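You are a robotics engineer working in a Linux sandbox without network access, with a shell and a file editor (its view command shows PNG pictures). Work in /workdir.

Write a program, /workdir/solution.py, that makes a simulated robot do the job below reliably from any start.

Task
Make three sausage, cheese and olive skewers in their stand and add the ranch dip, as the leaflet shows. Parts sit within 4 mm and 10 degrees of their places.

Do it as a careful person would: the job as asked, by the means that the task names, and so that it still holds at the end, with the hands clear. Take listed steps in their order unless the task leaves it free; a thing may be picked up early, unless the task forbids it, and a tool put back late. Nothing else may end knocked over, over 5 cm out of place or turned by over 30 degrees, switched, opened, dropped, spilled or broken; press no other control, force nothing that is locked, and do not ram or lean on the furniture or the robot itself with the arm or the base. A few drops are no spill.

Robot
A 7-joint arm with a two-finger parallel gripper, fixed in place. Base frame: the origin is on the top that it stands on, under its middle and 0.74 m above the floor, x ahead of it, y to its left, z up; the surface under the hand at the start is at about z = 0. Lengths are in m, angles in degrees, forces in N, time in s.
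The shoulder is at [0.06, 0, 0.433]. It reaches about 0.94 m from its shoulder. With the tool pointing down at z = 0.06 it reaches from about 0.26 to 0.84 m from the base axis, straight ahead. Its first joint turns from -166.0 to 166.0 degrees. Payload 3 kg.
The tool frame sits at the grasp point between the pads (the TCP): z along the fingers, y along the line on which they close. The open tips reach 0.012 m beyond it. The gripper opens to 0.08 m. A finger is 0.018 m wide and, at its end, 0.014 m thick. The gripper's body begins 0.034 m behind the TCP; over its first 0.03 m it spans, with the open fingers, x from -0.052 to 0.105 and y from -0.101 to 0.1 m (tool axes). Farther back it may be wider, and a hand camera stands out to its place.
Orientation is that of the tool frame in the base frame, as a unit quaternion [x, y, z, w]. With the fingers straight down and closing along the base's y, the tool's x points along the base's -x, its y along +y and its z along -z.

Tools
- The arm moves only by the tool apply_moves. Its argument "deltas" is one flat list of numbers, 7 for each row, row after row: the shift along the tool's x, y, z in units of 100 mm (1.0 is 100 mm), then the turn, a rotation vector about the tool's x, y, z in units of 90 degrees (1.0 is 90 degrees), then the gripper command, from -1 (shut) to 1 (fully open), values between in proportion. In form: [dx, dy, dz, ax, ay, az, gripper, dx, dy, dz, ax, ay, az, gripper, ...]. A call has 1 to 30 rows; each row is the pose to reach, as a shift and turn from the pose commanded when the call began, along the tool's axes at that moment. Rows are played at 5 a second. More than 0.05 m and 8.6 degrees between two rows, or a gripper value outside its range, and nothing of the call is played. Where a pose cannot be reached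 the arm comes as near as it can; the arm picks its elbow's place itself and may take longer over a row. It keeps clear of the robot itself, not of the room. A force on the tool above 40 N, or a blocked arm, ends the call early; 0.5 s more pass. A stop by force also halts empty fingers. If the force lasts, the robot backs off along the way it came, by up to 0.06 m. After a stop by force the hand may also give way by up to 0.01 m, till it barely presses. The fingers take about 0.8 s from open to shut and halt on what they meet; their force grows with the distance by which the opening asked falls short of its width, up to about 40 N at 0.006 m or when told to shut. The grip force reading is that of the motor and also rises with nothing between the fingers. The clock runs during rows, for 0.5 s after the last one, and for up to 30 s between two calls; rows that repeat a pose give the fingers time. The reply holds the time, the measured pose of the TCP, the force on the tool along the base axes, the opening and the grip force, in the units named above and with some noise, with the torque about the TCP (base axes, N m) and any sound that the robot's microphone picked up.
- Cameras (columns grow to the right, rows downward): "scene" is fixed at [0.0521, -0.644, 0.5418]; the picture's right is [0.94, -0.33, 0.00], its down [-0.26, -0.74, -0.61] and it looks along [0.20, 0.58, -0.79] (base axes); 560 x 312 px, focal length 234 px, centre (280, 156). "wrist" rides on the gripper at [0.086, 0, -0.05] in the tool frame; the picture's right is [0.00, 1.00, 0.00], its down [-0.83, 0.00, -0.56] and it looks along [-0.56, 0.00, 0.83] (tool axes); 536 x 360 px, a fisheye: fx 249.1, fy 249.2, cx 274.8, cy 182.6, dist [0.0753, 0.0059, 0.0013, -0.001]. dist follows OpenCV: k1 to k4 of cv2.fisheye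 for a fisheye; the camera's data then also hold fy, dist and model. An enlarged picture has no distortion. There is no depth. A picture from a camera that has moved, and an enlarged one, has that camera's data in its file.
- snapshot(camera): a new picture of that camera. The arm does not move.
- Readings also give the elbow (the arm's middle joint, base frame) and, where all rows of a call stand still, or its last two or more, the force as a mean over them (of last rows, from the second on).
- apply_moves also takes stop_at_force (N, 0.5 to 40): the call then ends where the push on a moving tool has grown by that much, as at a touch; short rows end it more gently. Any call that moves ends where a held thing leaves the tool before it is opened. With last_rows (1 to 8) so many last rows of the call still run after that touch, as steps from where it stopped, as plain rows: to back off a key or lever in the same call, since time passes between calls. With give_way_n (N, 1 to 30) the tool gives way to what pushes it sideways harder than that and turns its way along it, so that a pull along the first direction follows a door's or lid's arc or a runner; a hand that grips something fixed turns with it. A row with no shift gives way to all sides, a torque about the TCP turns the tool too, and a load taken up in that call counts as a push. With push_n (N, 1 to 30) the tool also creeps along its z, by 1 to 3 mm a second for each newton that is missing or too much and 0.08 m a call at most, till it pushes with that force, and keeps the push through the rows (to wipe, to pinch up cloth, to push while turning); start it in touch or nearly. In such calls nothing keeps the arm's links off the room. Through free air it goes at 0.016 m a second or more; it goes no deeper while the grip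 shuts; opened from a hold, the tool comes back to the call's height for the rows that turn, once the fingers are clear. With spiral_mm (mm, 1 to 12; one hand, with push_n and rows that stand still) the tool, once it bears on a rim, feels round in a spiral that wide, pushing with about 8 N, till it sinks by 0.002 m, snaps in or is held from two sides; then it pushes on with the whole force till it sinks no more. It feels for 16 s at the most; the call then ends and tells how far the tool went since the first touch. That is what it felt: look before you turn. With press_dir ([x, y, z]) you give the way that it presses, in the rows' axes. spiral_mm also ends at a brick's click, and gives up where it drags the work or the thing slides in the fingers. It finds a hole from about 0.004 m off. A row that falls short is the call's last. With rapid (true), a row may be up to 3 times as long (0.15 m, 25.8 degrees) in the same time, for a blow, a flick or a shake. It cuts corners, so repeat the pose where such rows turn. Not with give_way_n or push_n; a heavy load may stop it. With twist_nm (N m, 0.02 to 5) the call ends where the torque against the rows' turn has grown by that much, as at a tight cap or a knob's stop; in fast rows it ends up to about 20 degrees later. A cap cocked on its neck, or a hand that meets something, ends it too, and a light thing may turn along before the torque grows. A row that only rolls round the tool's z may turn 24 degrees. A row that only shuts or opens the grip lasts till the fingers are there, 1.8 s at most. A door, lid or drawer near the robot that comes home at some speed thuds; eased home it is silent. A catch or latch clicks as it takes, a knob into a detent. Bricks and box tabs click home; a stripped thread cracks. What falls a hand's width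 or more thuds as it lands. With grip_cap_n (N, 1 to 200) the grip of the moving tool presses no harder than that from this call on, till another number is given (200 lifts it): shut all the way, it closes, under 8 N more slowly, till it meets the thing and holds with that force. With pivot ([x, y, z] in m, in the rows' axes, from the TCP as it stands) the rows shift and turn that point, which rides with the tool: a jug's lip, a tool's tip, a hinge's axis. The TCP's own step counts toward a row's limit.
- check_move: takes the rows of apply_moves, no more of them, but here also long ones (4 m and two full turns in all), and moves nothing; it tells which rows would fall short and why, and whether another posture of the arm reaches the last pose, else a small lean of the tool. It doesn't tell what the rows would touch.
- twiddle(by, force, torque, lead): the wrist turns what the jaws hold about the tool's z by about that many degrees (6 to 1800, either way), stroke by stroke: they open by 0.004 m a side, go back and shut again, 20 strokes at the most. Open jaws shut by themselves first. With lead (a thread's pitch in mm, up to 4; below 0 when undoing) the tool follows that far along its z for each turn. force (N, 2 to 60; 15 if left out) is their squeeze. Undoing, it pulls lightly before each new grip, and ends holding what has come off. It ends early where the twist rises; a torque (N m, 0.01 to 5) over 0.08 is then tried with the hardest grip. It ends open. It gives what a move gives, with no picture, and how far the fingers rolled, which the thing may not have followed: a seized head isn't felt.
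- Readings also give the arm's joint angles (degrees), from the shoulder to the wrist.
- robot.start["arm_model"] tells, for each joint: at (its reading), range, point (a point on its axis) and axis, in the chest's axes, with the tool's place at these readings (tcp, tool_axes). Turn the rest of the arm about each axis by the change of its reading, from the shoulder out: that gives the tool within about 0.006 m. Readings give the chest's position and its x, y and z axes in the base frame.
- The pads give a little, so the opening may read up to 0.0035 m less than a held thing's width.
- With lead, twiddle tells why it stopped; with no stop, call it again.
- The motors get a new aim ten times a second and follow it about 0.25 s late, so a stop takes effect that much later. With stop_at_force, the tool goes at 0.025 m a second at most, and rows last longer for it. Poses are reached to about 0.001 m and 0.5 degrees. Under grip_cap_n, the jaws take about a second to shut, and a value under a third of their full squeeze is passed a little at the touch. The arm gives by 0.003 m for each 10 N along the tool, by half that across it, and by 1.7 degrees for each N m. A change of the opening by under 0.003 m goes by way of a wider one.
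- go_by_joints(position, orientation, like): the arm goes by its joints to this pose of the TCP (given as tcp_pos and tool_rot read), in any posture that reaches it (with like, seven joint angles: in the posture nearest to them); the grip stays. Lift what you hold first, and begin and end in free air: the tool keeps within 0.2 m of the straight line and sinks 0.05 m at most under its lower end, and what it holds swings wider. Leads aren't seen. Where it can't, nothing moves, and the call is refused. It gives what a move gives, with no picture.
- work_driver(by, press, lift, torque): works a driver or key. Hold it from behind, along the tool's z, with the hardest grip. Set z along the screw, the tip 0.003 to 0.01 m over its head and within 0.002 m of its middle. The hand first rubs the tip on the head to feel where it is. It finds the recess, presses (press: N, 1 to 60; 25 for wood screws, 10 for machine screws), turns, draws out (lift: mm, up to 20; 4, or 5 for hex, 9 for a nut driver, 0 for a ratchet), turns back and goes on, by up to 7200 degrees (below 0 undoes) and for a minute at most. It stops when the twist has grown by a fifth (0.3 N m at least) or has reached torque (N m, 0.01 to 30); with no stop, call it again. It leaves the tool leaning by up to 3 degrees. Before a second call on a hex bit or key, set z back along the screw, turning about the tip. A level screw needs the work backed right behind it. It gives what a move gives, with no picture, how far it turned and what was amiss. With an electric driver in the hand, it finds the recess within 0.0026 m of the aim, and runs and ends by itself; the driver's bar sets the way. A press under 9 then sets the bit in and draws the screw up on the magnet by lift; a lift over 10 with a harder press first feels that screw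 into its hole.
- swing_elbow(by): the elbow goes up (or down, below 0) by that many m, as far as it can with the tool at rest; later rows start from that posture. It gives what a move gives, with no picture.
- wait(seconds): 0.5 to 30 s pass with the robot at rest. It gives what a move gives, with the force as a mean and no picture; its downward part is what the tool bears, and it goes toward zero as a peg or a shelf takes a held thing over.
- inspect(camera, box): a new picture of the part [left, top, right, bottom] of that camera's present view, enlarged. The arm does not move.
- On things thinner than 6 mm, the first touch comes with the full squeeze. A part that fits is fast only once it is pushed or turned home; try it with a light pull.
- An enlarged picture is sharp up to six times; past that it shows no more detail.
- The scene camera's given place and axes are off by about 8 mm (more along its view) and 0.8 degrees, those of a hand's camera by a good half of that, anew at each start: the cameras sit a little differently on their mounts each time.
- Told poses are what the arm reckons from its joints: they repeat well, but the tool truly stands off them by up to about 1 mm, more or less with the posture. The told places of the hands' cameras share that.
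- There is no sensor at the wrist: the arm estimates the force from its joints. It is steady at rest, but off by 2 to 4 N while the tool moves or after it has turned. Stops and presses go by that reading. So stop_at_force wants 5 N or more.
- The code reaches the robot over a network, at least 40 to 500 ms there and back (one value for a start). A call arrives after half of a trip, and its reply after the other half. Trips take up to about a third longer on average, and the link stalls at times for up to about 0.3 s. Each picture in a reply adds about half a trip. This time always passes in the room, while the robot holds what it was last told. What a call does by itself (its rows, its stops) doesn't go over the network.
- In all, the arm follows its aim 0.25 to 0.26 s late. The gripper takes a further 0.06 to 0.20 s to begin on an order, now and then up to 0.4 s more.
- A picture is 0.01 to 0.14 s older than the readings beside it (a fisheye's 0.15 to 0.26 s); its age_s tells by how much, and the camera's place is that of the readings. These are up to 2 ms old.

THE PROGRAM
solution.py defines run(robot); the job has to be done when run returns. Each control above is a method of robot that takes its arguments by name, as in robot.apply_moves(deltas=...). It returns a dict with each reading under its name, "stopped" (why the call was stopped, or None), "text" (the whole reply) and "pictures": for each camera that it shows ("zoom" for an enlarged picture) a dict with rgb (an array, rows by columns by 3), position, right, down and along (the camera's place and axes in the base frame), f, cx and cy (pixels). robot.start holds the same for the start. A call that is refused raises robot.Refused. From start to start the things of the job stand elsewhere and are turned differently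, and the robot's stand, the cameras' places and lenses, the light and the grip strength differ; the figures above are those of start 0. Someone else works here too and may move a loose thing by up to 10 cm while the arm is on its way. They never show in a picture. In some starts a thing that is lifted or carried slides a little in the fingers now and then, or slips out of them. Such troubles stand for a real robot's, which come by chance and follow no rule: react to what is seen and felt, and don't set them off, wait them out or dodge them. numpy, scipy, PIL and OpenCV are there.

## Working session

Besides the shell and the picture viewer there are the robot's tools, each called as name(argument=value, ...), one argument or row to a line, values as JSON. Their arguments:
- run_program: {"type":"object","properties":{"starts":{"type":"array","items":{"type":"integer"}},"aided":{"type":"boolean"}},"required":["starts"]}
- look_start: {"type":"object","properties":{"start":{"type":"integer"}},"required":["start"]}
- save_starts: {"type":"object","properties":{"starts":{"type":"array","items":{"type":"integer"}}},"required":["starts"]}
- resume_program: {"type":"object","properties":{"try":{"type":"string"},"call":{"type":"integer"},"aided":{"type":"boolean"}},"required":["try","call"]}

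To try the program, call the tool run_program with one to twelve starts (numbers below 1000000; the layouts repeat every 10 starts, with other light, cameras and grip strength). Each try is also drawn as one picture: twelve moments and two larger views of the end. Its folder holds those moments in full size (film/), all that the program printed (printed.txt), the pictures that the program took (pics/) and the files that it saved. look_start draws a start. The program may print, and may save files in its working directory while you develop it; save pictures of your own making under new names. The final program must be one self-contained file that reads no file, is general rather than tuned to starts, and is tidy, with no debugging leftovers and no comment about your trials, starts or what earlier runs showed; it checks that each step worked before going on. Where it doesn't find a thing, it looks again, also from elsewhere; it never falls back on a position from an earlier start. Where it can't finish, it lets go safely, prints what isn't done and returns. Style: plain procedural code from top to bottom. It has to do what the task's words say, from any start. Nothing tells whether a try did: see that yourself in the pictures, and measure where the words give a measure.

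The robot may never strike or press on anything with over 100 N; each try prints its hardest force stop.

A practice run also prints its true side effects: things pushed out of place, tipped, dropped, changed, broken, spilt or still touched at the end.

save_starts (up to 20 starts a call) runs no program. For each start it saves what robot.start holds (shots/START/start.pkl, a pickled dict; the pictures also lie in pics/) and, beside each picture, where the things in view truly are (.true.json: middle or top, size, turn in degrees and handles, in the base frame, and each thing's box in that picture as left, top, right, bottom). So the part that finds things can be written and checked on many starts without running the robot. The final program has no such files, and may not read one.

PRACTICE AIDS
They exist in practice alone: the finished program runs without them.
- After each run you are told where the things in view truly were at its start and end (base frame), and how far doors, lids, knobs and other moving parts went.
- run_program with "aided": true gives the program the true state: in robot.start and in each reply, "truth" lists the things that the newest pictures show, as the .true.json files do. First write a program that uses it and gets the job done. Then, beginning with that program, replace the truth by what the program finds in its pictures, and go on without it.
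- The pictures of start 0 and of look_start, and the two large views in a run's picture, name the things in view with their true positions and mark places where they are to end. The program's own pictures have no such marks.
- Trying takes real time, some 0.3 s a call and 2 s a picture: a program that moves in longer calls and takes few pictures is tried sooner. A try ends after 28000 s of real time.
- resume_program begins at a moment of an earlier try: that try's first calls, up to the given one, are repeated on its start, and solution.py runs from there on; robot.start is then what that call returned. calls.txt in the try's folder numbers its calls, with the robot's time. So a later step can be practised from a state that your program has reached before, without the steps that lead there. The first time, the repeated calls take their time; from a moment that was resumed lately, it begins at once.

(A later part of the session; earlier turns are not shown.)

```bash
cd /workdir; cat src/e_look.py
```

```text
# ---------------------------------------------------------------- looking

def told_pose(shot):
    return np.array(shot["position"], float), np.column_stack([shot["right"], shot["down"], shot["along"]])


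def picture(points=None):
    """A new view: the whole picture, or an enlargement round these points."""
    if points is None:
        shot = arm.robot.snapshot(camera="wrist")["pictures"]["wrist"]
    else:
        pixels, size = project(dict(arm.lens, tool=arm.pose), points), np.array(arm.lens["rgb"].shape[1::-1])
        half = np.clip(np.ptp(pixels, axis=0).max() / 2 + 4, 45, size.min() / 2)
        middle = np.clip((pixels.min(0) + pixels.max(0)) / 2, half, size - half)
        box = [int(round(edge)) for edge in (*(middle - half), *(middle + half))]
        shot = arm.robot.inspect(camera="wrist", box=box)["pictures"]["zoom"]
    return dict(shot, tool=chain(told_pose(shot), undo(arm.told_mount)), gap=arm.gap)


def look_at(point, distance, yaw=None, tilt=15):
    """Bring the point before the camera, as near to the wished distance, yaw against the azimuth and tilt as may be."""
    yaw = to_polar(arm.aim)[3] if yaw is None else yaw
    points, choices = obstacles(), []
    for turned in np.arange(-90, 181, 15):
        for tilted in (-15, 0, 10, 20, 30, 40):
            for far in (1, 1.25, 1.5):
                axes = tool_axes(heading(point - SHOULDER) + turned, tilted)
                pose = point - axes @ carry(arm.mount, UP * distance * far), axes
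                choices.append((abs(turned - yaw) / 40 + abs(tilted - tilt) / 25 + 3 * (far - 1), pose))
    for _, pose in sorted(choices, key=lambda choice: choice[0]):
        if in_reach(pose) and gaps(pose, max(arm.gap, arm.opening), points, arm.load is not None)[:-1].min() > 0.025 and travel(pose):
            return
    raise Trouble("there is no place to look from")


def new_thing(kind, pose, base=None):
    thing = SimpleNamespace(kind=kind, pose=pose, base=base, place=None, failures=0, misses=0, views=[])
    world.things.append(thing)
    return thing


def forget(thing):
    world.things = [other for other in world.things if other is not thing]


def loose(kind):
    return [thing for thing in world.things if thing.kind == kind and thing.place is None and thing is not arm.load]


def placed(kind, place):
    return next((thing for thing in world.things if thing.kind == kind and thing.place == place), None)


def free_places(kind):
    return [place for place in ((RECESS,) if kind == "pot" else SOCKETS) if not placed(kind, place)]


def seat(kind, place):
    """The pose of a thing that is in its place."""
    foot = {"pick": -SOCKET_DEPTH, "pot": -RECESS_DEPTH, "sausage": 0.0, "cheese": SIZE["sausage"][2],
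            "olive": SIZE["sausage"][2] + SIZE["cheese"][2]}[kind]
    return chain(world.stand.pose, upright((place, 0, foot + (SIZE["stand"][2] + SIZE[kind][2]) / 2)))


def move_block(block, pose):
    for thing in world.things:
        if thing.base is block:
            thing.pose = chain(pose, chain(undo(block.pose), thing.pose))
    block.pose = pose


def sweep(azimuths):
    views = []
    for azimuth in azimuths:
        start, end = to_polar(arm.aim), np.array([azimuth, 0.39, 0.33, 0, 26, 0])
        raised = np.r_[start[:2], max(start[2], end[2]), start[3:]]
        go(*[from_polar(start + (raised - start) * share) for share in np.linspace(0, 1, 4)],
           *[from_polar(raised + (end - raised) * share) for share in np.linspace(0, 1, 20)], step=0.04)
        views.append(picture())
    return views


def spot_all(views):
    """Map the room and list the likely places of the job's things; tells whether there are enough of each."""
    world.table_colour = table_colour(views)
    for view in views:
        view.pop("tones", None)
    map_room(views)
    world.things, enough = [], True
    for kind in ("stand", "rest"):
        found = spot_block(kind, views, (0, 0), 0.8)
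        good = found is not None and found[1] > 0.3
        setattr(world, kind, new_thing(kind, found[0]) if good else None)
        enough &= good
    for x in REST_HOLES if world.rest else ():
        new_thing("pick", chain(world.rest.pose, upright((x, 0, (SIZE["rest"][2] + SIZE["pick"][2]) / 2 - REST_DEPTH))), world.rest)
    for kind in FOOD + ("pot",):
        found = [place for place, score in spot_round(kind, views, (0, 0), 0.85) if score > 0.5 and wall_distance(place, "low") > 0]
        for place in found[:5]:
            new_thing(kind, upright(place))
        enough &= len(found) >= (1 if kind == "pot" else 3)
    return enough


def survey():
    """Look over the table on both sides of the hand, and farther round while things are missing."""
    middle = np.clip(to_polar(arm.aim)[0], -50, 50)
    side = 1 if middle < 0 else -1
    views = sweep(middle + side * np.arange(-75, 76, 25))
    if not spot_all(views):
        views += sweep(side * np.arange(side * middle + 100, 131, 25))
        spot_all(views)
    if world.stand is None:
        raise Trouble("the stand was not found")
    world.azimuths, world.missed = sorted(to_polar(view["tool"])[0] for view in views), world.stand.pose[0]
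    return views


def calibrate():
    """Find the camera's true place on the hand from views of the stand all round; tells whether they agree."""
    box, sightings, first = corners("stand", upright((0, 0, 0))), [], world.stand.pose

    def poses_of(change):
        return (chain(arm.told_mount, (change[:3], turn(change[3:6]))),
                (first[0] + change[6:9], turn(change[9:]) @ first[1]))

    def misses(change):
        mount, stand = poses_of(change)
        seen = [(project(view, carry(stand, box), chain(view["tool"], mount)) - pixels).ravel() / view["f"] / 0.002 for view, pixels in sightings]
        return np.concatenate(seen + [change / (0.005, 0.005, 0.005, 0.6, 0.6, 0.6, 0.1, 0.1, 0.0005, 0.1, 0.1, 30)])

    for yaw, tilt, distance in ((0, 25, 0.26), (-90, 10, 0.24), (-45, 35, 0.22), (45, 0, 0.32), (100, 25, 0.22), (180, 10, 0.25)):
        look_at(world.stand.pose[0], distance, yaw, tilt)
        view = picture(corners("stand", world.stand.pose, 0.012))
        pose, _ = fit(SHAPES["stand"], world.stand.pose, [view], (0.006, 0.006, 0.004), (0, 0, 2))
        pose, support = fit(SHAPES["stand"], pose, [view], 0.0015, (0.6, 0.6, 0.5), rounds=16)
        if support < 0.4:
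            return False
        sightings.append(({key: view[key] for key in ("tool", "f", "cx", "cy")}, project(view, carry(pose, box))))
        answer = least_squares(misses, np.zeros(12), x_scale="jac")
        arm.mount, stand = poses_of(answer.x)
        move_block(world.stand, upright(np.r_[stand[0][:2], first[0][2]], heading(stand[1][:, 0])))
    return np.sqrt(np.mean(answer.fun ** 2)) < 1.5


def measure_block(block):
    """Measure the stand or the rest from where the hand is; tells whether it is still about where it was."""
    view = picture(corners(block.kind, block.pose, 0.006))
    pose, support = fit(SHAPES[block.kind], block.pose, [view], (0.003, 0.003, 0.001), (0, 0, 1.5), rounds=14)
    if support > 0.35:
        move_block(block, pose)
    return support > 0.35


def find_block(block):
    """Look for the stand or the rest round its last place, from several sides if need be."""
    for yaw, distance in ((None, 0.28), (-60, 0.33), (60, 0.33)):
        look_at(block.pose[0], distance, yaw, 25)
        found = spot_block(block.kind, [picture()], block.pose[0], 0.28)
        if found and found[1] > 0.3:
            yaw = wrap(heading(found[0][1][:, 0]), heading(block.pose[1][:, 0]), 180 if block is world.rest else 360)
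            move_block(block, upright(found[0][0], yaw))
            if measure_block(block):
                return
    raise Trouble(f"the {block.kind} was not found")


def add_spotted(view, centre, half):
    """Take in the food and the pot that the view shows round the centre; gives the things that it shows."""
    for thing in world.things:
        if thing.place is not None and thing.kind != "pick":
            blank_out(free_pixels(view), project(view, corners(thing.kind, thing.pose, 0.003)))
    shown = []
    for kind in FOOD + ("pot",):
        for place, score in spot_round(kind, [view], centre, half):
            known = [thing for thing in loose(kind) if apart(thing.pose[0], place) < 0.019 and score > 0.35]
            if known:
                known[0].pose = np.r_[place[:2], known[0].pose[0][2]], known[0].pose[1]
                shown.append(known[0])
            elif score > 0.5 and wall_distance(place, "low") > 0 and free_places(kind):
                shown.append(new_thing(kind, upright(place)))
    return shown


def floor_height(point):
    for block in (world.stand, world.rest):
        if block and (abs(carry(undo(block.pose), point)) < np.array(SIZE[block.kind]) / 2)[:2].all():
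            return SIZE[block.kind][2]
    return PLATE_HEIGHT if wall_distance(point, "flat") < 0 else 0.0


def standing(pose):
    return abs(pose[1][2, 2]) > 0.7


def turn_doubts(kind, pose, doubt):
    """How a thing on a level floor may be turned about its own axes."""
    if standing(pose):
        return 0, 0, doubt if kind == "cheese" else 0
    return doubt, min(doubt, 7) if kind == "olive" else 0, 0


def measure_piece(thing):
    """Measure a piece of food or the pot, standing or on its side; tells whether it is there."""
    kind, view = thing.kind, picture(corners(thing.kind, thing.pose, 0.008))
    spot, camera = np.r_[thing.pose[0][:2], 0.038 if kind == "pot" else 0.015], camera_pose(view)[0]
    stances = [(turn(UP * yaw), SIZE[kind][2]) for yaw in ((0, 30, 60) if kind == "cheese" else (0,))]
    if kind != "pot":
        stances += [(turn(UP * yaw) @ turn([0, 90, 0]), SIZE[kind][0]) for yaw in range(0, 180, 30)]
    fits = []
    for axes, height in stances:
        share = (floor_height(spot) + height / 2 - spot[2]) / (camera[2] - spot[2])
        pose = (np.r_[spot[:2], height / 2 + floor_height(spot)] if kind == "pot" else spot + share * (camera - spot)), axes
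        fits.append(fit(SHAPES[kind], pose, [view], (0.004, 0.004, 0.003), turn_doubts(kind, pose, 15)))
    pose = max(fits, key=lambda found: found[1])[0]
    choices = [pose]
    if kind == "cheese":
        yaw = heading(pose[1][:, 1])
        choices = [upright(pose[0], yaw)] + [(pose[0], turn(UP * (yaw + more)) @ turn([0, 90, 0])) for more in (0, 90)]
    pose, support = max([fit(SHAPES[kind], pose, [view], 0.001, turn_doubts(kind, pose, 2)) for pose in choices], key=lambda found: found[1])
    if support > 0.4:
        thing.pose, thing.views = pose, [view]
    return support > 0.4


def fit_pick(pose, views):
    """Fit the upper part of a pick that stands in a hole, and may lean in it."""
    pose, _ = fit(SHAPES["tip"], pose, views, (0.0004, 0.0004, 0.001), (2.2, 2.2, 0), UP * -0.042, rounds=16)
    return fit(SHAPES["tip"], pose, views, (0.0003, 0.0003, 0.0006), (0.3, 0.3, 0), UP * -0.042)


def pick_picture(pose):
    return picture(carry(pose, box_corners((-0.008, -0.008, 0.008), (0.008, 0.008, 0.056))))


def measure_held():
    """Measure how the load sits in the fingers."""
    kind = arm.load.kind
    view = picture(corners(kind, chain(arm.pose, arm.held), 0.003))
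    if kind == "pick":
        doubts = [((0.001, 0.0005, 0.001), (0.7, 2, 0)), ((0.003, 0.001, 0.008), (1.5, 8, 0))]
    else:
        spin = 1 if kind == "cheese" else 0
        doubts = [((0.001, 0.0007, 0.001), (1, 2, 3 * spin)), ((0.004, 0.001, 0.004), (4, 12, 15 * spin))]
    pivot = carry(undo(arm.held), (0, 0, 0.003))
    (pose, support), (slid, better) = [fit(SHAPES[kind], arm.held, [view], *doubt, pivot, True, 16) for doubt in doubts]
    if better > support + 0.03:
        pose, support = fit(SHAPES[kind], slid, [view], *doubts[0], pivot, True)
    if support < 0.25:
        raise Trouble(f"the {kind} could not be made out in the fingers")
    arm.held = pose


def search(kind):
    """Look round where a thing of this kind was last known, then over the whole table."""
    for yaw in (-45, 60):
        look_at(world.missed, 0.3, yaw, 25)
        add_spotted(picture(), world.missed, 0.3)
        if loose(kind):
            return
    for view in sweep(world.azimuths):
        add_spotted(view, camera_pose(view)[0], 0.4)
    if not loose(kind):
        raise Trouble(f"no further {kind} was found")


def find_piece(kind):
    """The next loose thing of this kind, measured from close by."""
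    for _ in range(8):
        if not loose(kind):
            search(kind)
        thing = min(loose(kind), key=lambda t: t.failures + apart(t.pose[0], arm.pose[0]))
        tries = max(thing.failures, 0)
        thing.failures = tries + 1
        look_at(thing.pose[0], 0.18, (0, 90, -60)[tries % 3], 20)
        if not any(shown is thing for shown in add_spotted(picture(), thing.pose[0], 0.16)):
            world.missed = thing.pose[0]
            forget(thing)
        elif measure_piece(thing):
            return thing
    raise Trouble(f"no {kind} could be made out")


def find_pick():
    """The next pick in the rest, measured from close by."""
    for attempt in range(8):
        if not loose("pick"):
            break
        thing = min(loose("pick"), key=lambda t: t.failures - apart(t.pose[0], SHOULDER))
        look_at(thing.pose[0] + UP * 0.02, 0.17, (0, 90, -60)[max(thing.failures, 0) % 3], 5)
        thing.failures += 1
        if measure_block(world.rest):
            thing.views = [pick_picture(thing.pose)]
            pose, support = fit_pick(thing.pose, thing.views)
            if support > 0.25:
                thing.pose = pose
                return thing
        find_block(world.rest)
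    raise Trouble("no pick was found")
```

```bash
cd /workdir; cat src/f_task.py; cat dev/hooks.py
```

```text
# ---------------------------------------------------------------- taking and placing

def placings(kind, held):
    """Ways to put a thing so held in a free place, as (cost, place, tool pose); food may be let go above its seat."""
    points, opening = obstacles(), SIZE[kind][0] + 0.01
    tip = seat("pick", 0)[0][2] + SIZE["pick"][2] / 2
    most = tip - 0.004 - seat(kind, 0)[0][2] - SIZE[kind][2] / 2 if kind in FOOD else 0.0
    for place in free_places(kind):
        found = []
        for yaw in range(0, 360, 90 if kind == "cheese" else 15):
            for flip in (0, 180) if kind in FOOD else (0,):
                pose = chain(chain(seat(kind, place), (np.zeros(3), turn(UP * yaw) @ turn([flip, 0, 0]))), undo(held))
                if pose[1][2, 2] > 0:
                    continue
                low, drop = -0.001, most
                while drop - low > 0.001:
                    middle = max((low + drop) / 2, 0)
                    low, drop = (low, middle) if gaps(shifted(pose, UP * middle), opening, points).min() > 0.003 else (middle, drop)
                cost = strain([shifted(pose, UP * (drop + rise)) for rise in (0, 0.025, 0.05)], opening, points)
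                if cost < np.inf:
                    found.append((cost + drop / 0.02, place, shifted(pose, UP * drop)))
        yield from sorted(found, key=lambda way: way[0])[:6]


def grasp_pose(thing, yaw, tilt, shy):
    """The tool's pose for a grasp; shy keeps the finger tips that much higher."""
    axes, (width, _, height) = tool_axes(yaw, tilt), SIZE[thing.kind]
    if thing.kind == "pick" and standing(thing.pose):
        return carry(thing.pose, UP * (height / 2 - 0.022 + shy)) - 0.003 * axes[:, 2], axes
    reach = carry((np.zeros(3), axes), box_corners(*finger_boxes(0)[0]))[:, 2].min()
    if standing(thing.pose):
        tips, aside = (0.027 if thing.kind == "pot" else 0.005) - height / 2, 0.0
    else:
        tips, aside = 0.003 - width / 2, -0.003
    centre = thing.pose[0] + aside * level(yaw) - 0.005 * axes[:, 2]
    return np.r_[centre[:2], thing.pose[0][2] + tips + shy - reach], axes


def opening_for(thing, yaw):
    across = (carry(thing.pose, SKINS[thing.kind]) @ level(yaw + 90))
    return np.ptp(across) + (0.02 if thing.kind == "pick" else 0.012)


def grasps(thing):
    """Ways to grasp the thing as (yaw, tilt, shy), best first, counting how well it can then be put in its place."""
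    kind, points, ways, ahead = thing.kind, obstacles(thing), [], {}
    if standing(thing.pose):
        own, turns, tilts = heading(thing.pose[1][:, 0]), range(0, 360, 15), (0, 10, -10, 20, -20, 30, 40)
    else:
        own, turns, tilts = heading(thing.pose[1][:, 2]), (0, 180, -15, 15, 165, 195), (-26, -22, -17, -10)
    for turned in turns:
        askew = abs(wrap(turned, period=90)) if kind == "cheese" or not standing(thing.pose) else 0
        for tilt in tilts:
            for shy in (0, 0.004):
                way = own + turned, tilt, shy
                pose = grasp_pose(thing, *way)
                cost = strain([backed(pose, back) for back in (0, 0.025, 0.05)], opening_for(thing, way[0]), points)
                if cost < np.inf:
                    ways.append((cost + 400 * shy + (4 + askew / 30 if askew else 0), way))
                    if cost < 1:
                        break
    ranked = []
    for cost, way in sorted(ways)[:40]:
        key = way[1:] + (round(way[0] - own) % 90 if kind == "cheese" else 0,)
        if key not in ahead and standing(thing.pose):
            held = chain(undo(grasp_pose(thing, *way)), upright(thing.pose[0], own))
            ahead[key] = next(placings(kind, held), (np.inf,))[0]
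        ranked.append((cost + ahead.get(key, way[1] / 3), way))
    return [way for cost, way in sorted(ranked) if cost < np.inf]


def take(thing):
    """Grasp a thing that has just been measured, and lift it."""
    kind = thing.kind
    for way in grasps(thing)[:12]:
        arm.opening = min(opening_for(thing, way[0]), 0.08)
        if travel(backed(grasp_pose(thing, *way), 0.05), [grasp_pose(thing, *way)]):
            break
    else:
        raise Trouble(f"there is no room to grasp the {kind}")
    views = thing.views + [pick_picture(thing.pose) if kind == "pick" else picture(corners(kind, thing.pose, 0.004))]
    if kind == "pick":
        pose, _ = fit_pick(thing.pose, views)
    else:
        pose, _ = fit(SHAPES[kind], thing.pose, views, (0.001, 0.001, 0.002), turn_doubts(kind, thing.pose, 2))
    pose, support = fit(SHAPES["tip" if kind == "pick" else kind], pose, views[1:], (0.0005, 0.0005, 0))
    thing.views = []
    if support < 0.25:
        raise Trouble(f"the {kind} is not where it was")
    thing.pose = pose
    grasp = grasp_pose(thing, *way)
    if glide([backed(grasp, 0.03), grasp], 0.004, stop_at_force=TOUCH_FORCE + 1) and np.linalg.norm(arm.pose[0] - grasp[0]) > 0.003:
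        go(backed(grasp, 0.05))
        raise Trouble(f"the hand met something on its way down to the {kind}")
    width = arm.opening
    grip(0)
    if not 0.4 * SIZE[kind][0] < arm.gap < 1.5 * SIZE[kind][0]:
        grip(width)
        go(backed(grasp, 0.05))
        raise Trouble(f"the fingers missed the {kind}")
    position, axes = chain(undo(arm.pose), thing.pose)
    if kind != "cheese":
        sideways = unit(np.cross(axes[:, 2], np.cross([0, 1, 0], axes[:, 2])))
        axes = np.column_stack([np.cross(sideways, axes[:, 2]), sideways, axes[:, 2]])
    if kind != "cheese" or abs(wrap(way[0] - heading(thing.pose[1][:, 1]), period=90)) < 8:
        nearest = np.argmax(abs(axes[1]))
        axes = turn_onto(axes[:, nearest] * np.sign(axes[1, nearest]), np.array([0.0, 1.0, 0.0])) @ axes
    arm.load, arm.held, thing.base = thing, (position * (1, 0, 1), axes), None
    if kind == "pick":
        go(shifted(arm.aim, thing.pose[1][:, 2] * (REST_DEPTH + 0.004)), shifted(arm.aim, UP * 0.045), step=0.008)
    else:
        go(backed(shifted(grasp, UP * 0.003), 0.04), step=0.012)
    measure_held()


def aligned(position):
    """The tool's pose, turned the least, that holds the load upright at this position; cheese is square with the stand."""
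    axes = arm.aim[1] @ arm.held[1]
    fix = turn_onto(axes[:, 2] * np.sign(axes[2, 2]), UP)
    if arm.load.kind == "cheese":
        fix = turn(UP * wrap(heading(world.stand.pose[1][:, 0]) - heading(fix @ axes[:, 0]), period=90)) @ fix
    return position - fix @ arm.aim[1] @ arm.held[0], fix @ arm.aim[1]


def lower_end():
    """The middle of the load's lower end, in the tool's frame."""
    side = np.sign((arm.aim[1] @ arm.held[1])[2, 2])
    return carry(arm.held, -side * UP * SIZE[arm.load.kind][2] / 2)


def carry_over():
    """Carry the load over a free place; gives that place and the height above the seat at which to let go."""
    kind = arm.load.kind
    for _, place, pose in placings(kind, arm.held):
        middle = chain(pose, arm.held)[0]
        top = seat("pick", place)[0][2] + SIZE["pick"][2] / 2 + 0.035 if kind in FOOD else SIZE["stand"][2] + 0.025
        if travel(shifted(pose, UP * (top + SIZE[kind][2] / 2 - middle[2])), [pose]):
            if not measure_block(world.stand):
                find_block(world.stand)
                raise Trouble("the stand is not where it was")
            return place, middle[2] - seat(kind, place)[0][2]
    raise Trouble(f"there is no room to put the {kind} in its place")


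def measure_opening(name, place):
    """Measure a socket or the recess closely and shift the stand to it."""
    mouth = chain(world.stand.pose, upright((place, 0, SIZE["stand"][2] / 2)))
    pose, support = fit(SHAPES[name], mouth, [picture(carry(mouth, 1.2 * SHAPES[name][:, :3]))], (0.001, 0.001, 0))
    if support < 0.25:
        find_block(world.stand)
        raise Trouble(f"the {name} is not where it was")
    move_block(world.stand, shifted(world.stand.pose, pose[0] - mouth[0]))


def load_height(place):
    return chain(arm.pose, arm.held)[0][2] - seat(arm.load.kind, place)[0][2]


def let_go(opening):
    thing, arm.load = arm.load, None
    thing.pose = chain(arm.pose, arm.held)
    grip(opening)
    return thing


def insert_pick():
    place, _ = carry_over()
    measure_opening("socket", place)
    measure_held()
    home = aligned(seat("pick", place)[0])
    settle(shifted(home, UP * (SOCKET_DEPTH + 0.004)), lower_end())
    if feel(shifted(arm.aim, UP * -0.011), 0.0015):
        play([arm.aim] * 10, push_n=8, spiral_mm=4, press_dir=[float(v) for v in -UP @ arm.aim[1]])
        arm.aim = arm.pose
    if load_height(place) < SOCKET_DEPTH - 0.003:
        feel(shifted(arm.aim, UP * -(load_height(place) + 0.002)))
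    if load_height(place) > 0.004:
        go(shifted(arm.aim, UP * 0.035), step=0.008)
        raise Trouble("the pick did not go into the socket")
    return place


def thread():
    kind, tries = arm.load.kind, arm.load.misses
    place, drop = carry_over()
    pick, home = placed("pick", place), aligned(seat(kind, place)[0])
    tip, views = carry(pick.pose, UP * SIZE["pick"][2] / 2), []
    for side in (-0.03, 0.03):
        if travel((tip - home[1] @ (0.012, side, 0.058), home[1])):
            views.append(pick_picture(seat("pick", place)))
    pose, support = fit_pick(seat("pick", place), views or [pick_picture(seat("pick", place))])
    if support < 0.25:
        find_block(world.stand)
        raise Trouble("the pick could not be made out")
    pick.pose, tip = pose, carry(pose, UP * SIZE["pick"][2] / 2)
    go(shifted(aligned(tip), UP * (SIZE[kind][2] / 2 + 0.015)))
    measure_held()
    aside = (0, 0, 0.0015, -0.0015)[tries % 4] * level(heading(arm.aim[1][:, 1]) - 90)
    settle(aligned(tip + aside + UP * (SIZE[kind][2] / 2 + 0.004)), lower_end())
    before, home = arm.aim, aligned(seat(kind, place)[0] + UP * drop)
    if feel(shifted(before, UP * -0.015), 0.0015):
        arm.load.misses += 1
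        go(shifted(before, UP * 0.02), step=0.008)
        raise Trouble(f"the {kind} did not go onto the pick")
    glide([shifted(home, UP * min(0.008, arm.aim[0][2] - home[0][2])), home], 0.003, stop_at_force=TOUCH_FORCE)
    return place


def lower_pot():
    place, _ = carry_over()
    measure_opening("recess", place)
    measure_held()
    home = aligned(seat("pot", place)[0])
    settle(shifted(home, UP * (RECESS_DEPTH + 0.003)), lower_end())
    feel(shifted(arm.aim, UP * -(load_height(place) + 0.0005)))
    if load_height(place) > 0.004:
        go(shifted(arm.aim, UP * 0.035), step=0.008)
        raise Trouble("the pot did not go into the recess")
    return place


def is_seated(kind, place):
    """Look whether a thing of this kind is in this place, from a second side if need be; gives its pose or None."""
    pose = seat(kind, place)
    for again in (False, True):
        if again:
            look_at(pose[0], 0.17, wrap(to_polar(arm.aim)[3] + 70, 45), 5)
            if not measure_block(world.stand):
                find_block(world.stand)
            pose = seat(kind, place)
        if kind == "pick":
            found, support = fit_pick(pose, [pick_picture(pose)])
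        else:
            found, support = fit(SHAPES[kind], pose, [picture(corners(kind, pose, 0.004))], (0.0015, 0.0015, 0.001), (1, 1, 6 * (kind == "cheese")))
        if support > 0.28:
            return found
    return None


def deliver():
    """Put the load in a free place, let go, draw back and see that it is there."""
    kind = arm.load.kind
    place = insert_pick() if kind == "pick" else lower_pot() if kind == "pot" else thread()
    thing = let_go(arm.gap + 0.01)
    thing.pose = seat(kind, place)
    go(shifted(arm.aim, UP * 0.06), step=0.012)
    pose = is_seated(kind, place)
    if pose is None:
        thing.failures = -1
        raise Trouble(f"the {kind} is not in its place")
    thing.pose, thing.base, thing.place = pose, world.stand, place


def set_down():
    """Stand the load on a free spot of the table or of the empty rest, as upright as there is room for."""
    kind, points, ways = arm.load.kind, obstacles(), []
    azimuth, opening = to_polar(arm.aim)[0], arm.gap + 0.012
    spots = [SHOULDER * (1, 1, 0) + radius * level(azimuth + more) for more in range(-40, 41, 10) for radius in (0.26, 0.32, 0.38, 0.44, 0.5)]
    spots = [spot for spot in spots if min(wall_distance(spot, name) for name in world.maps) > 0.04
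             and np.hypot(*(points - spot)[:, :2].T).min() > SIZE[kind][0] / 2 + 0.025]
    spots = sorted(spots, key=lambda spot: apart(spot, arm.pose[0]))[:10]
    if world.rest and kind in FOOD:
        spots += [carry(world.rest.pose, (x, 0, SIZE["rest"][2] / 2)) for x in (-0.02, 0.02)]
    under = np.vstack([carry(arm.held, SHAPES[kind][:, :3])] + [box_corners(*box) for box in finger_boxes(arm.gap)[:2]])
    for tilt in range(-20, 61, 5):
        lean = 90 - abs(90 - angle_between(tool_axes(0, tilt) @ arm.held[1][:, 2], UP))
        for spot in spots if lean < 40 else ():
            for yaw in range(-90, 181, 30):
                axes = tool_axes(heading(spot - SHOULDER) + yaw, tilt)
                pose = spot - (axes @ arm.held[0]) * (1, 1, 0) - UP * (under @ axes[2]).min(), axes
                cost = strain([shifted(pose, UP * rise) for rise in (0.001, 0.04)], opening, points)
                ways.append((cost + lean / 3 + apart(spot, arm.pose[0]), pose))
    for cost, pose in sorted(ways, key=lambda way: way[0])[:15]:
        if cost < np.inf and travel(shifted(pose, UP * 0.04), [pose]):
            go(shifted(pose, UP * 0.008), step=0.008)
            feel(shifted(pose, UP * -0.0005), 0.0015)
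            let_go(opening).failures = -1
            go(shifted(backed(arm.aim, 0.02), UP * 0.01), shifted(backed(arm.aim, 0.02), UP * 0.05), step=0.008)
            return
    raise Trouble(f"there is no room to put the {kind} down")


# ---------------------------------------------------------------- the job

def begin(robot):
    arm.robot, arm.load, arm.opening, arm.slack = robot, None, 0.08, 0.005
    note(robot.wait(seconds=0.5))
    arm.aim, arm.lens = arm.pose, robot.snapshot(camera="wrist")["pictures"]["wrist"]
    arm.mount = arm.told_mount = chain(undo(arm.pose), told_pose(arm.lens))
    world.random, world.things = np.random.default_rng(0), []


def prepare():
    """Survey the table, calibrate the camera and list the things."""
    views = survey()
    for attempt in range(3):
        if calibrate():
            break
        find_block(world.stand)
    else:
        raise Trouble("the camera could not be calibrated on the stand")
    stand, arm.slack = world.stand, 0.0012
    spot_all(views)
    forget(world.stand)
    world.stand = stand
    world.things.append(stand)


def add_one(kind):
    """Get one more thing of this kind into its place, trying again after what goes wrong."""
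    for attempt in range(10):
        try:
            if arm.load is None:
                thing = find_pick() if kind == "pick" else find_piece(kind)
                take(thing)
                if kind in FOOD and not standing(thing.pose):
                    set_down()
                    continue
            deliver()
            return
        except Trouble as why:
            print(f"Trying again: {why}.")
    raise Trouble(f"a {kind} could not be put in its place")


def run(robot):
    begin(robot)
    prepare()
    for kind in ("pick",) + FOOD + ("pot",):
        while free_places(kind):
            add_one(kind)
    look_at(world.stand.pose[0], 0.28)


# ======== development hooks (not part of the final program)
import time as _time, pickle as _pickle, os as _os, traceback as _tb
_H = SimpleNamespace(n=0, truth={}, fits=[], t0=_time.process_time(), clock=0, last=None, joints=None, pic=0)
_NAMES = {'tip': 'steel pick', 'sausage': 'sausage slice', 'cheese': 'cheese cube', 'olive': 'green olive', 'pot': 'ranch pot', 'stand': 'skewer stand', 'rest': 'pick rest', 'pick': 'steel pick'}


def _log(*a):
    print(f'[{_H.n} {_H.clock:.0f}s]', *a, flush=True)


class _Robot:
    def __init__(self, robot):
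        self.r = robot; self.Refused = robot.Refused; self.start = robot.start

    def __getattr__(self, name):
        def call(**kw):
            _H.n += 1
            try:
                r = getattr(self.r, name)(**kw)
            except Exception as e:
                _log('REFUSED', name, str(e)[:200]); raise
            _H.clock = r.get('clock', _H.clock)
            if 'joint angles' in r: _H.joints = r['joint angles']
            for p in (r.get('pictures') or {}).values():
                p['call'] = _H.n; p['pic'] = _H.pic; _H.pic += 1; p['truth'] = r.get('truth')
            if r.get('stopped'): _log('  stop:', r['stopped'][:110], r.get('tcp_pos'), 'F', r.get('force'), 'gap', r.get('finger_gap'))
            if name == 'check_move' and 'fall short' in r['text']: _log('  check:', r['text'][:160].replace('\n', ' '), _H.joints)
            for l in r.get('text', '').split('\n'):
                if l.lower().startswith(('sound', 'heard')): _log('  ', l)
            return r
        return call


_fit0 = fit


def fit(shape, pose, views, shift, tilt=(0, 0, 0), pivot=(0, 0, 0), in_hand=False, rounds=12):
    out = _fit0(shape, pose, views, shift, tilt, pivot, in_hand, rounds)
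    kind = [k for k, v in SHAPES.items() if v is shape]
    kind = kind[0] if kind else '?'
    caller = _tb.extract_stack()[-2].name
    if caller not in ('spot_block',):
        _H.fits.append(dict(kind=kind, pose=pose, out=out, shift=shift, tilt=tilt, pivot=pivot, in_hand=in_hand, rounds=rounds, mount=arm.mount, slack=arm.slack, caller=caller,
                            views=[{k: v[k] for k in v if k not in ('rgb', 'edges', 'free', 'tones')} for v in views]))
        w = chain(views[-1]['tool'], out[0]) if in_hand else out[0]
        e = ''
        T = [t for t in views[-1].get('truth') or [] if t['name'] == _NAMES.get(kind)]
        if T:
            t = min(T, key=lambda t: np.linalg.norm(w[0] - t['centre']))
            e = f"err {np.round((w[0] - t['centre']) * 1000, 1)} true yaw {t['yaw']} tilt {t['tilt']}"
        if caller not in ('<listcomp>', '<genexpr>', 'calibrate') and not (caller == 'measure_piece' and np.size(shift) == 3) and not (caller == 'fit_pick' and rounds == 16):
            _log(f"fit#{len(_H.fits) - 1} {caller} {kind}{' hand' if in_hand else ''} s={out[1]:.2f} at {np.round(out[0][0], 4)} d={np.linalg.norm(out[0][0] - pose[0]) * 1000:.1f} yaw {heading(w[1][:, 0]):.0f} tilt {angle_between(w[1][:, 2], UP):.1f}", e)
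    return out


def _wrap(name, after=None):
    f = globals()[name]

    def g(*a, **k):
        out = f(*a, **k)
        if after: after(out, *a)
        return out
    globals()[name] = g


_P = lambda pose: np.round(to_polar(pose), 3).tolist()
_wrap('calibrate', lambda out: _log('calibrated', out, np.round((arm.mount[0] - arm.told_mount[0]) * 1000, 1), np.round(turn_vector(arm.told_mount, arm.mount), 2)))
_wrap('grasps', lambda out, t: _log('GRASPS', t.kind, np.round(t.pose[0], 3), len(out), np.round(out[:2], 3).tolist()))
_wrap('carry_over', lambda out: _log('OVER', np.round(out, 4), _P(arm.pose), _H.joints))
_wrap('settle', lambda out, pose, point: _log('settle miss', np.round((carry(arm.pose, point) - carry(pose, point)) * 1000, 1)))
_wrap('let_go', lambda out, o: _log('LET GO', out.kind, np.round(out.pose[0], 4), 'tcp z', round(arm.pose[0][2], 4)))
_wrap('prepare', lambda out: _log('things', [(t.kind, *np.round(t.pose[0][:2], 3).tolist()) for t in world.things]))
_run0 = run


def run(robot):
    try:
        _run0(_Robot(robot))
    finally:
        _log('cpu', round(_time.process_time() - _H.t0), 'joints', _H.joints)
        _pickle.dump(dict(fits=_H.fits, maps={k: v.astype(np.float16) for k, v in getattr(world, 'maps', {}).items()}, mount=arm.mount, told=arm.told_mount), open('fits.pkl', 'wb'))
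```

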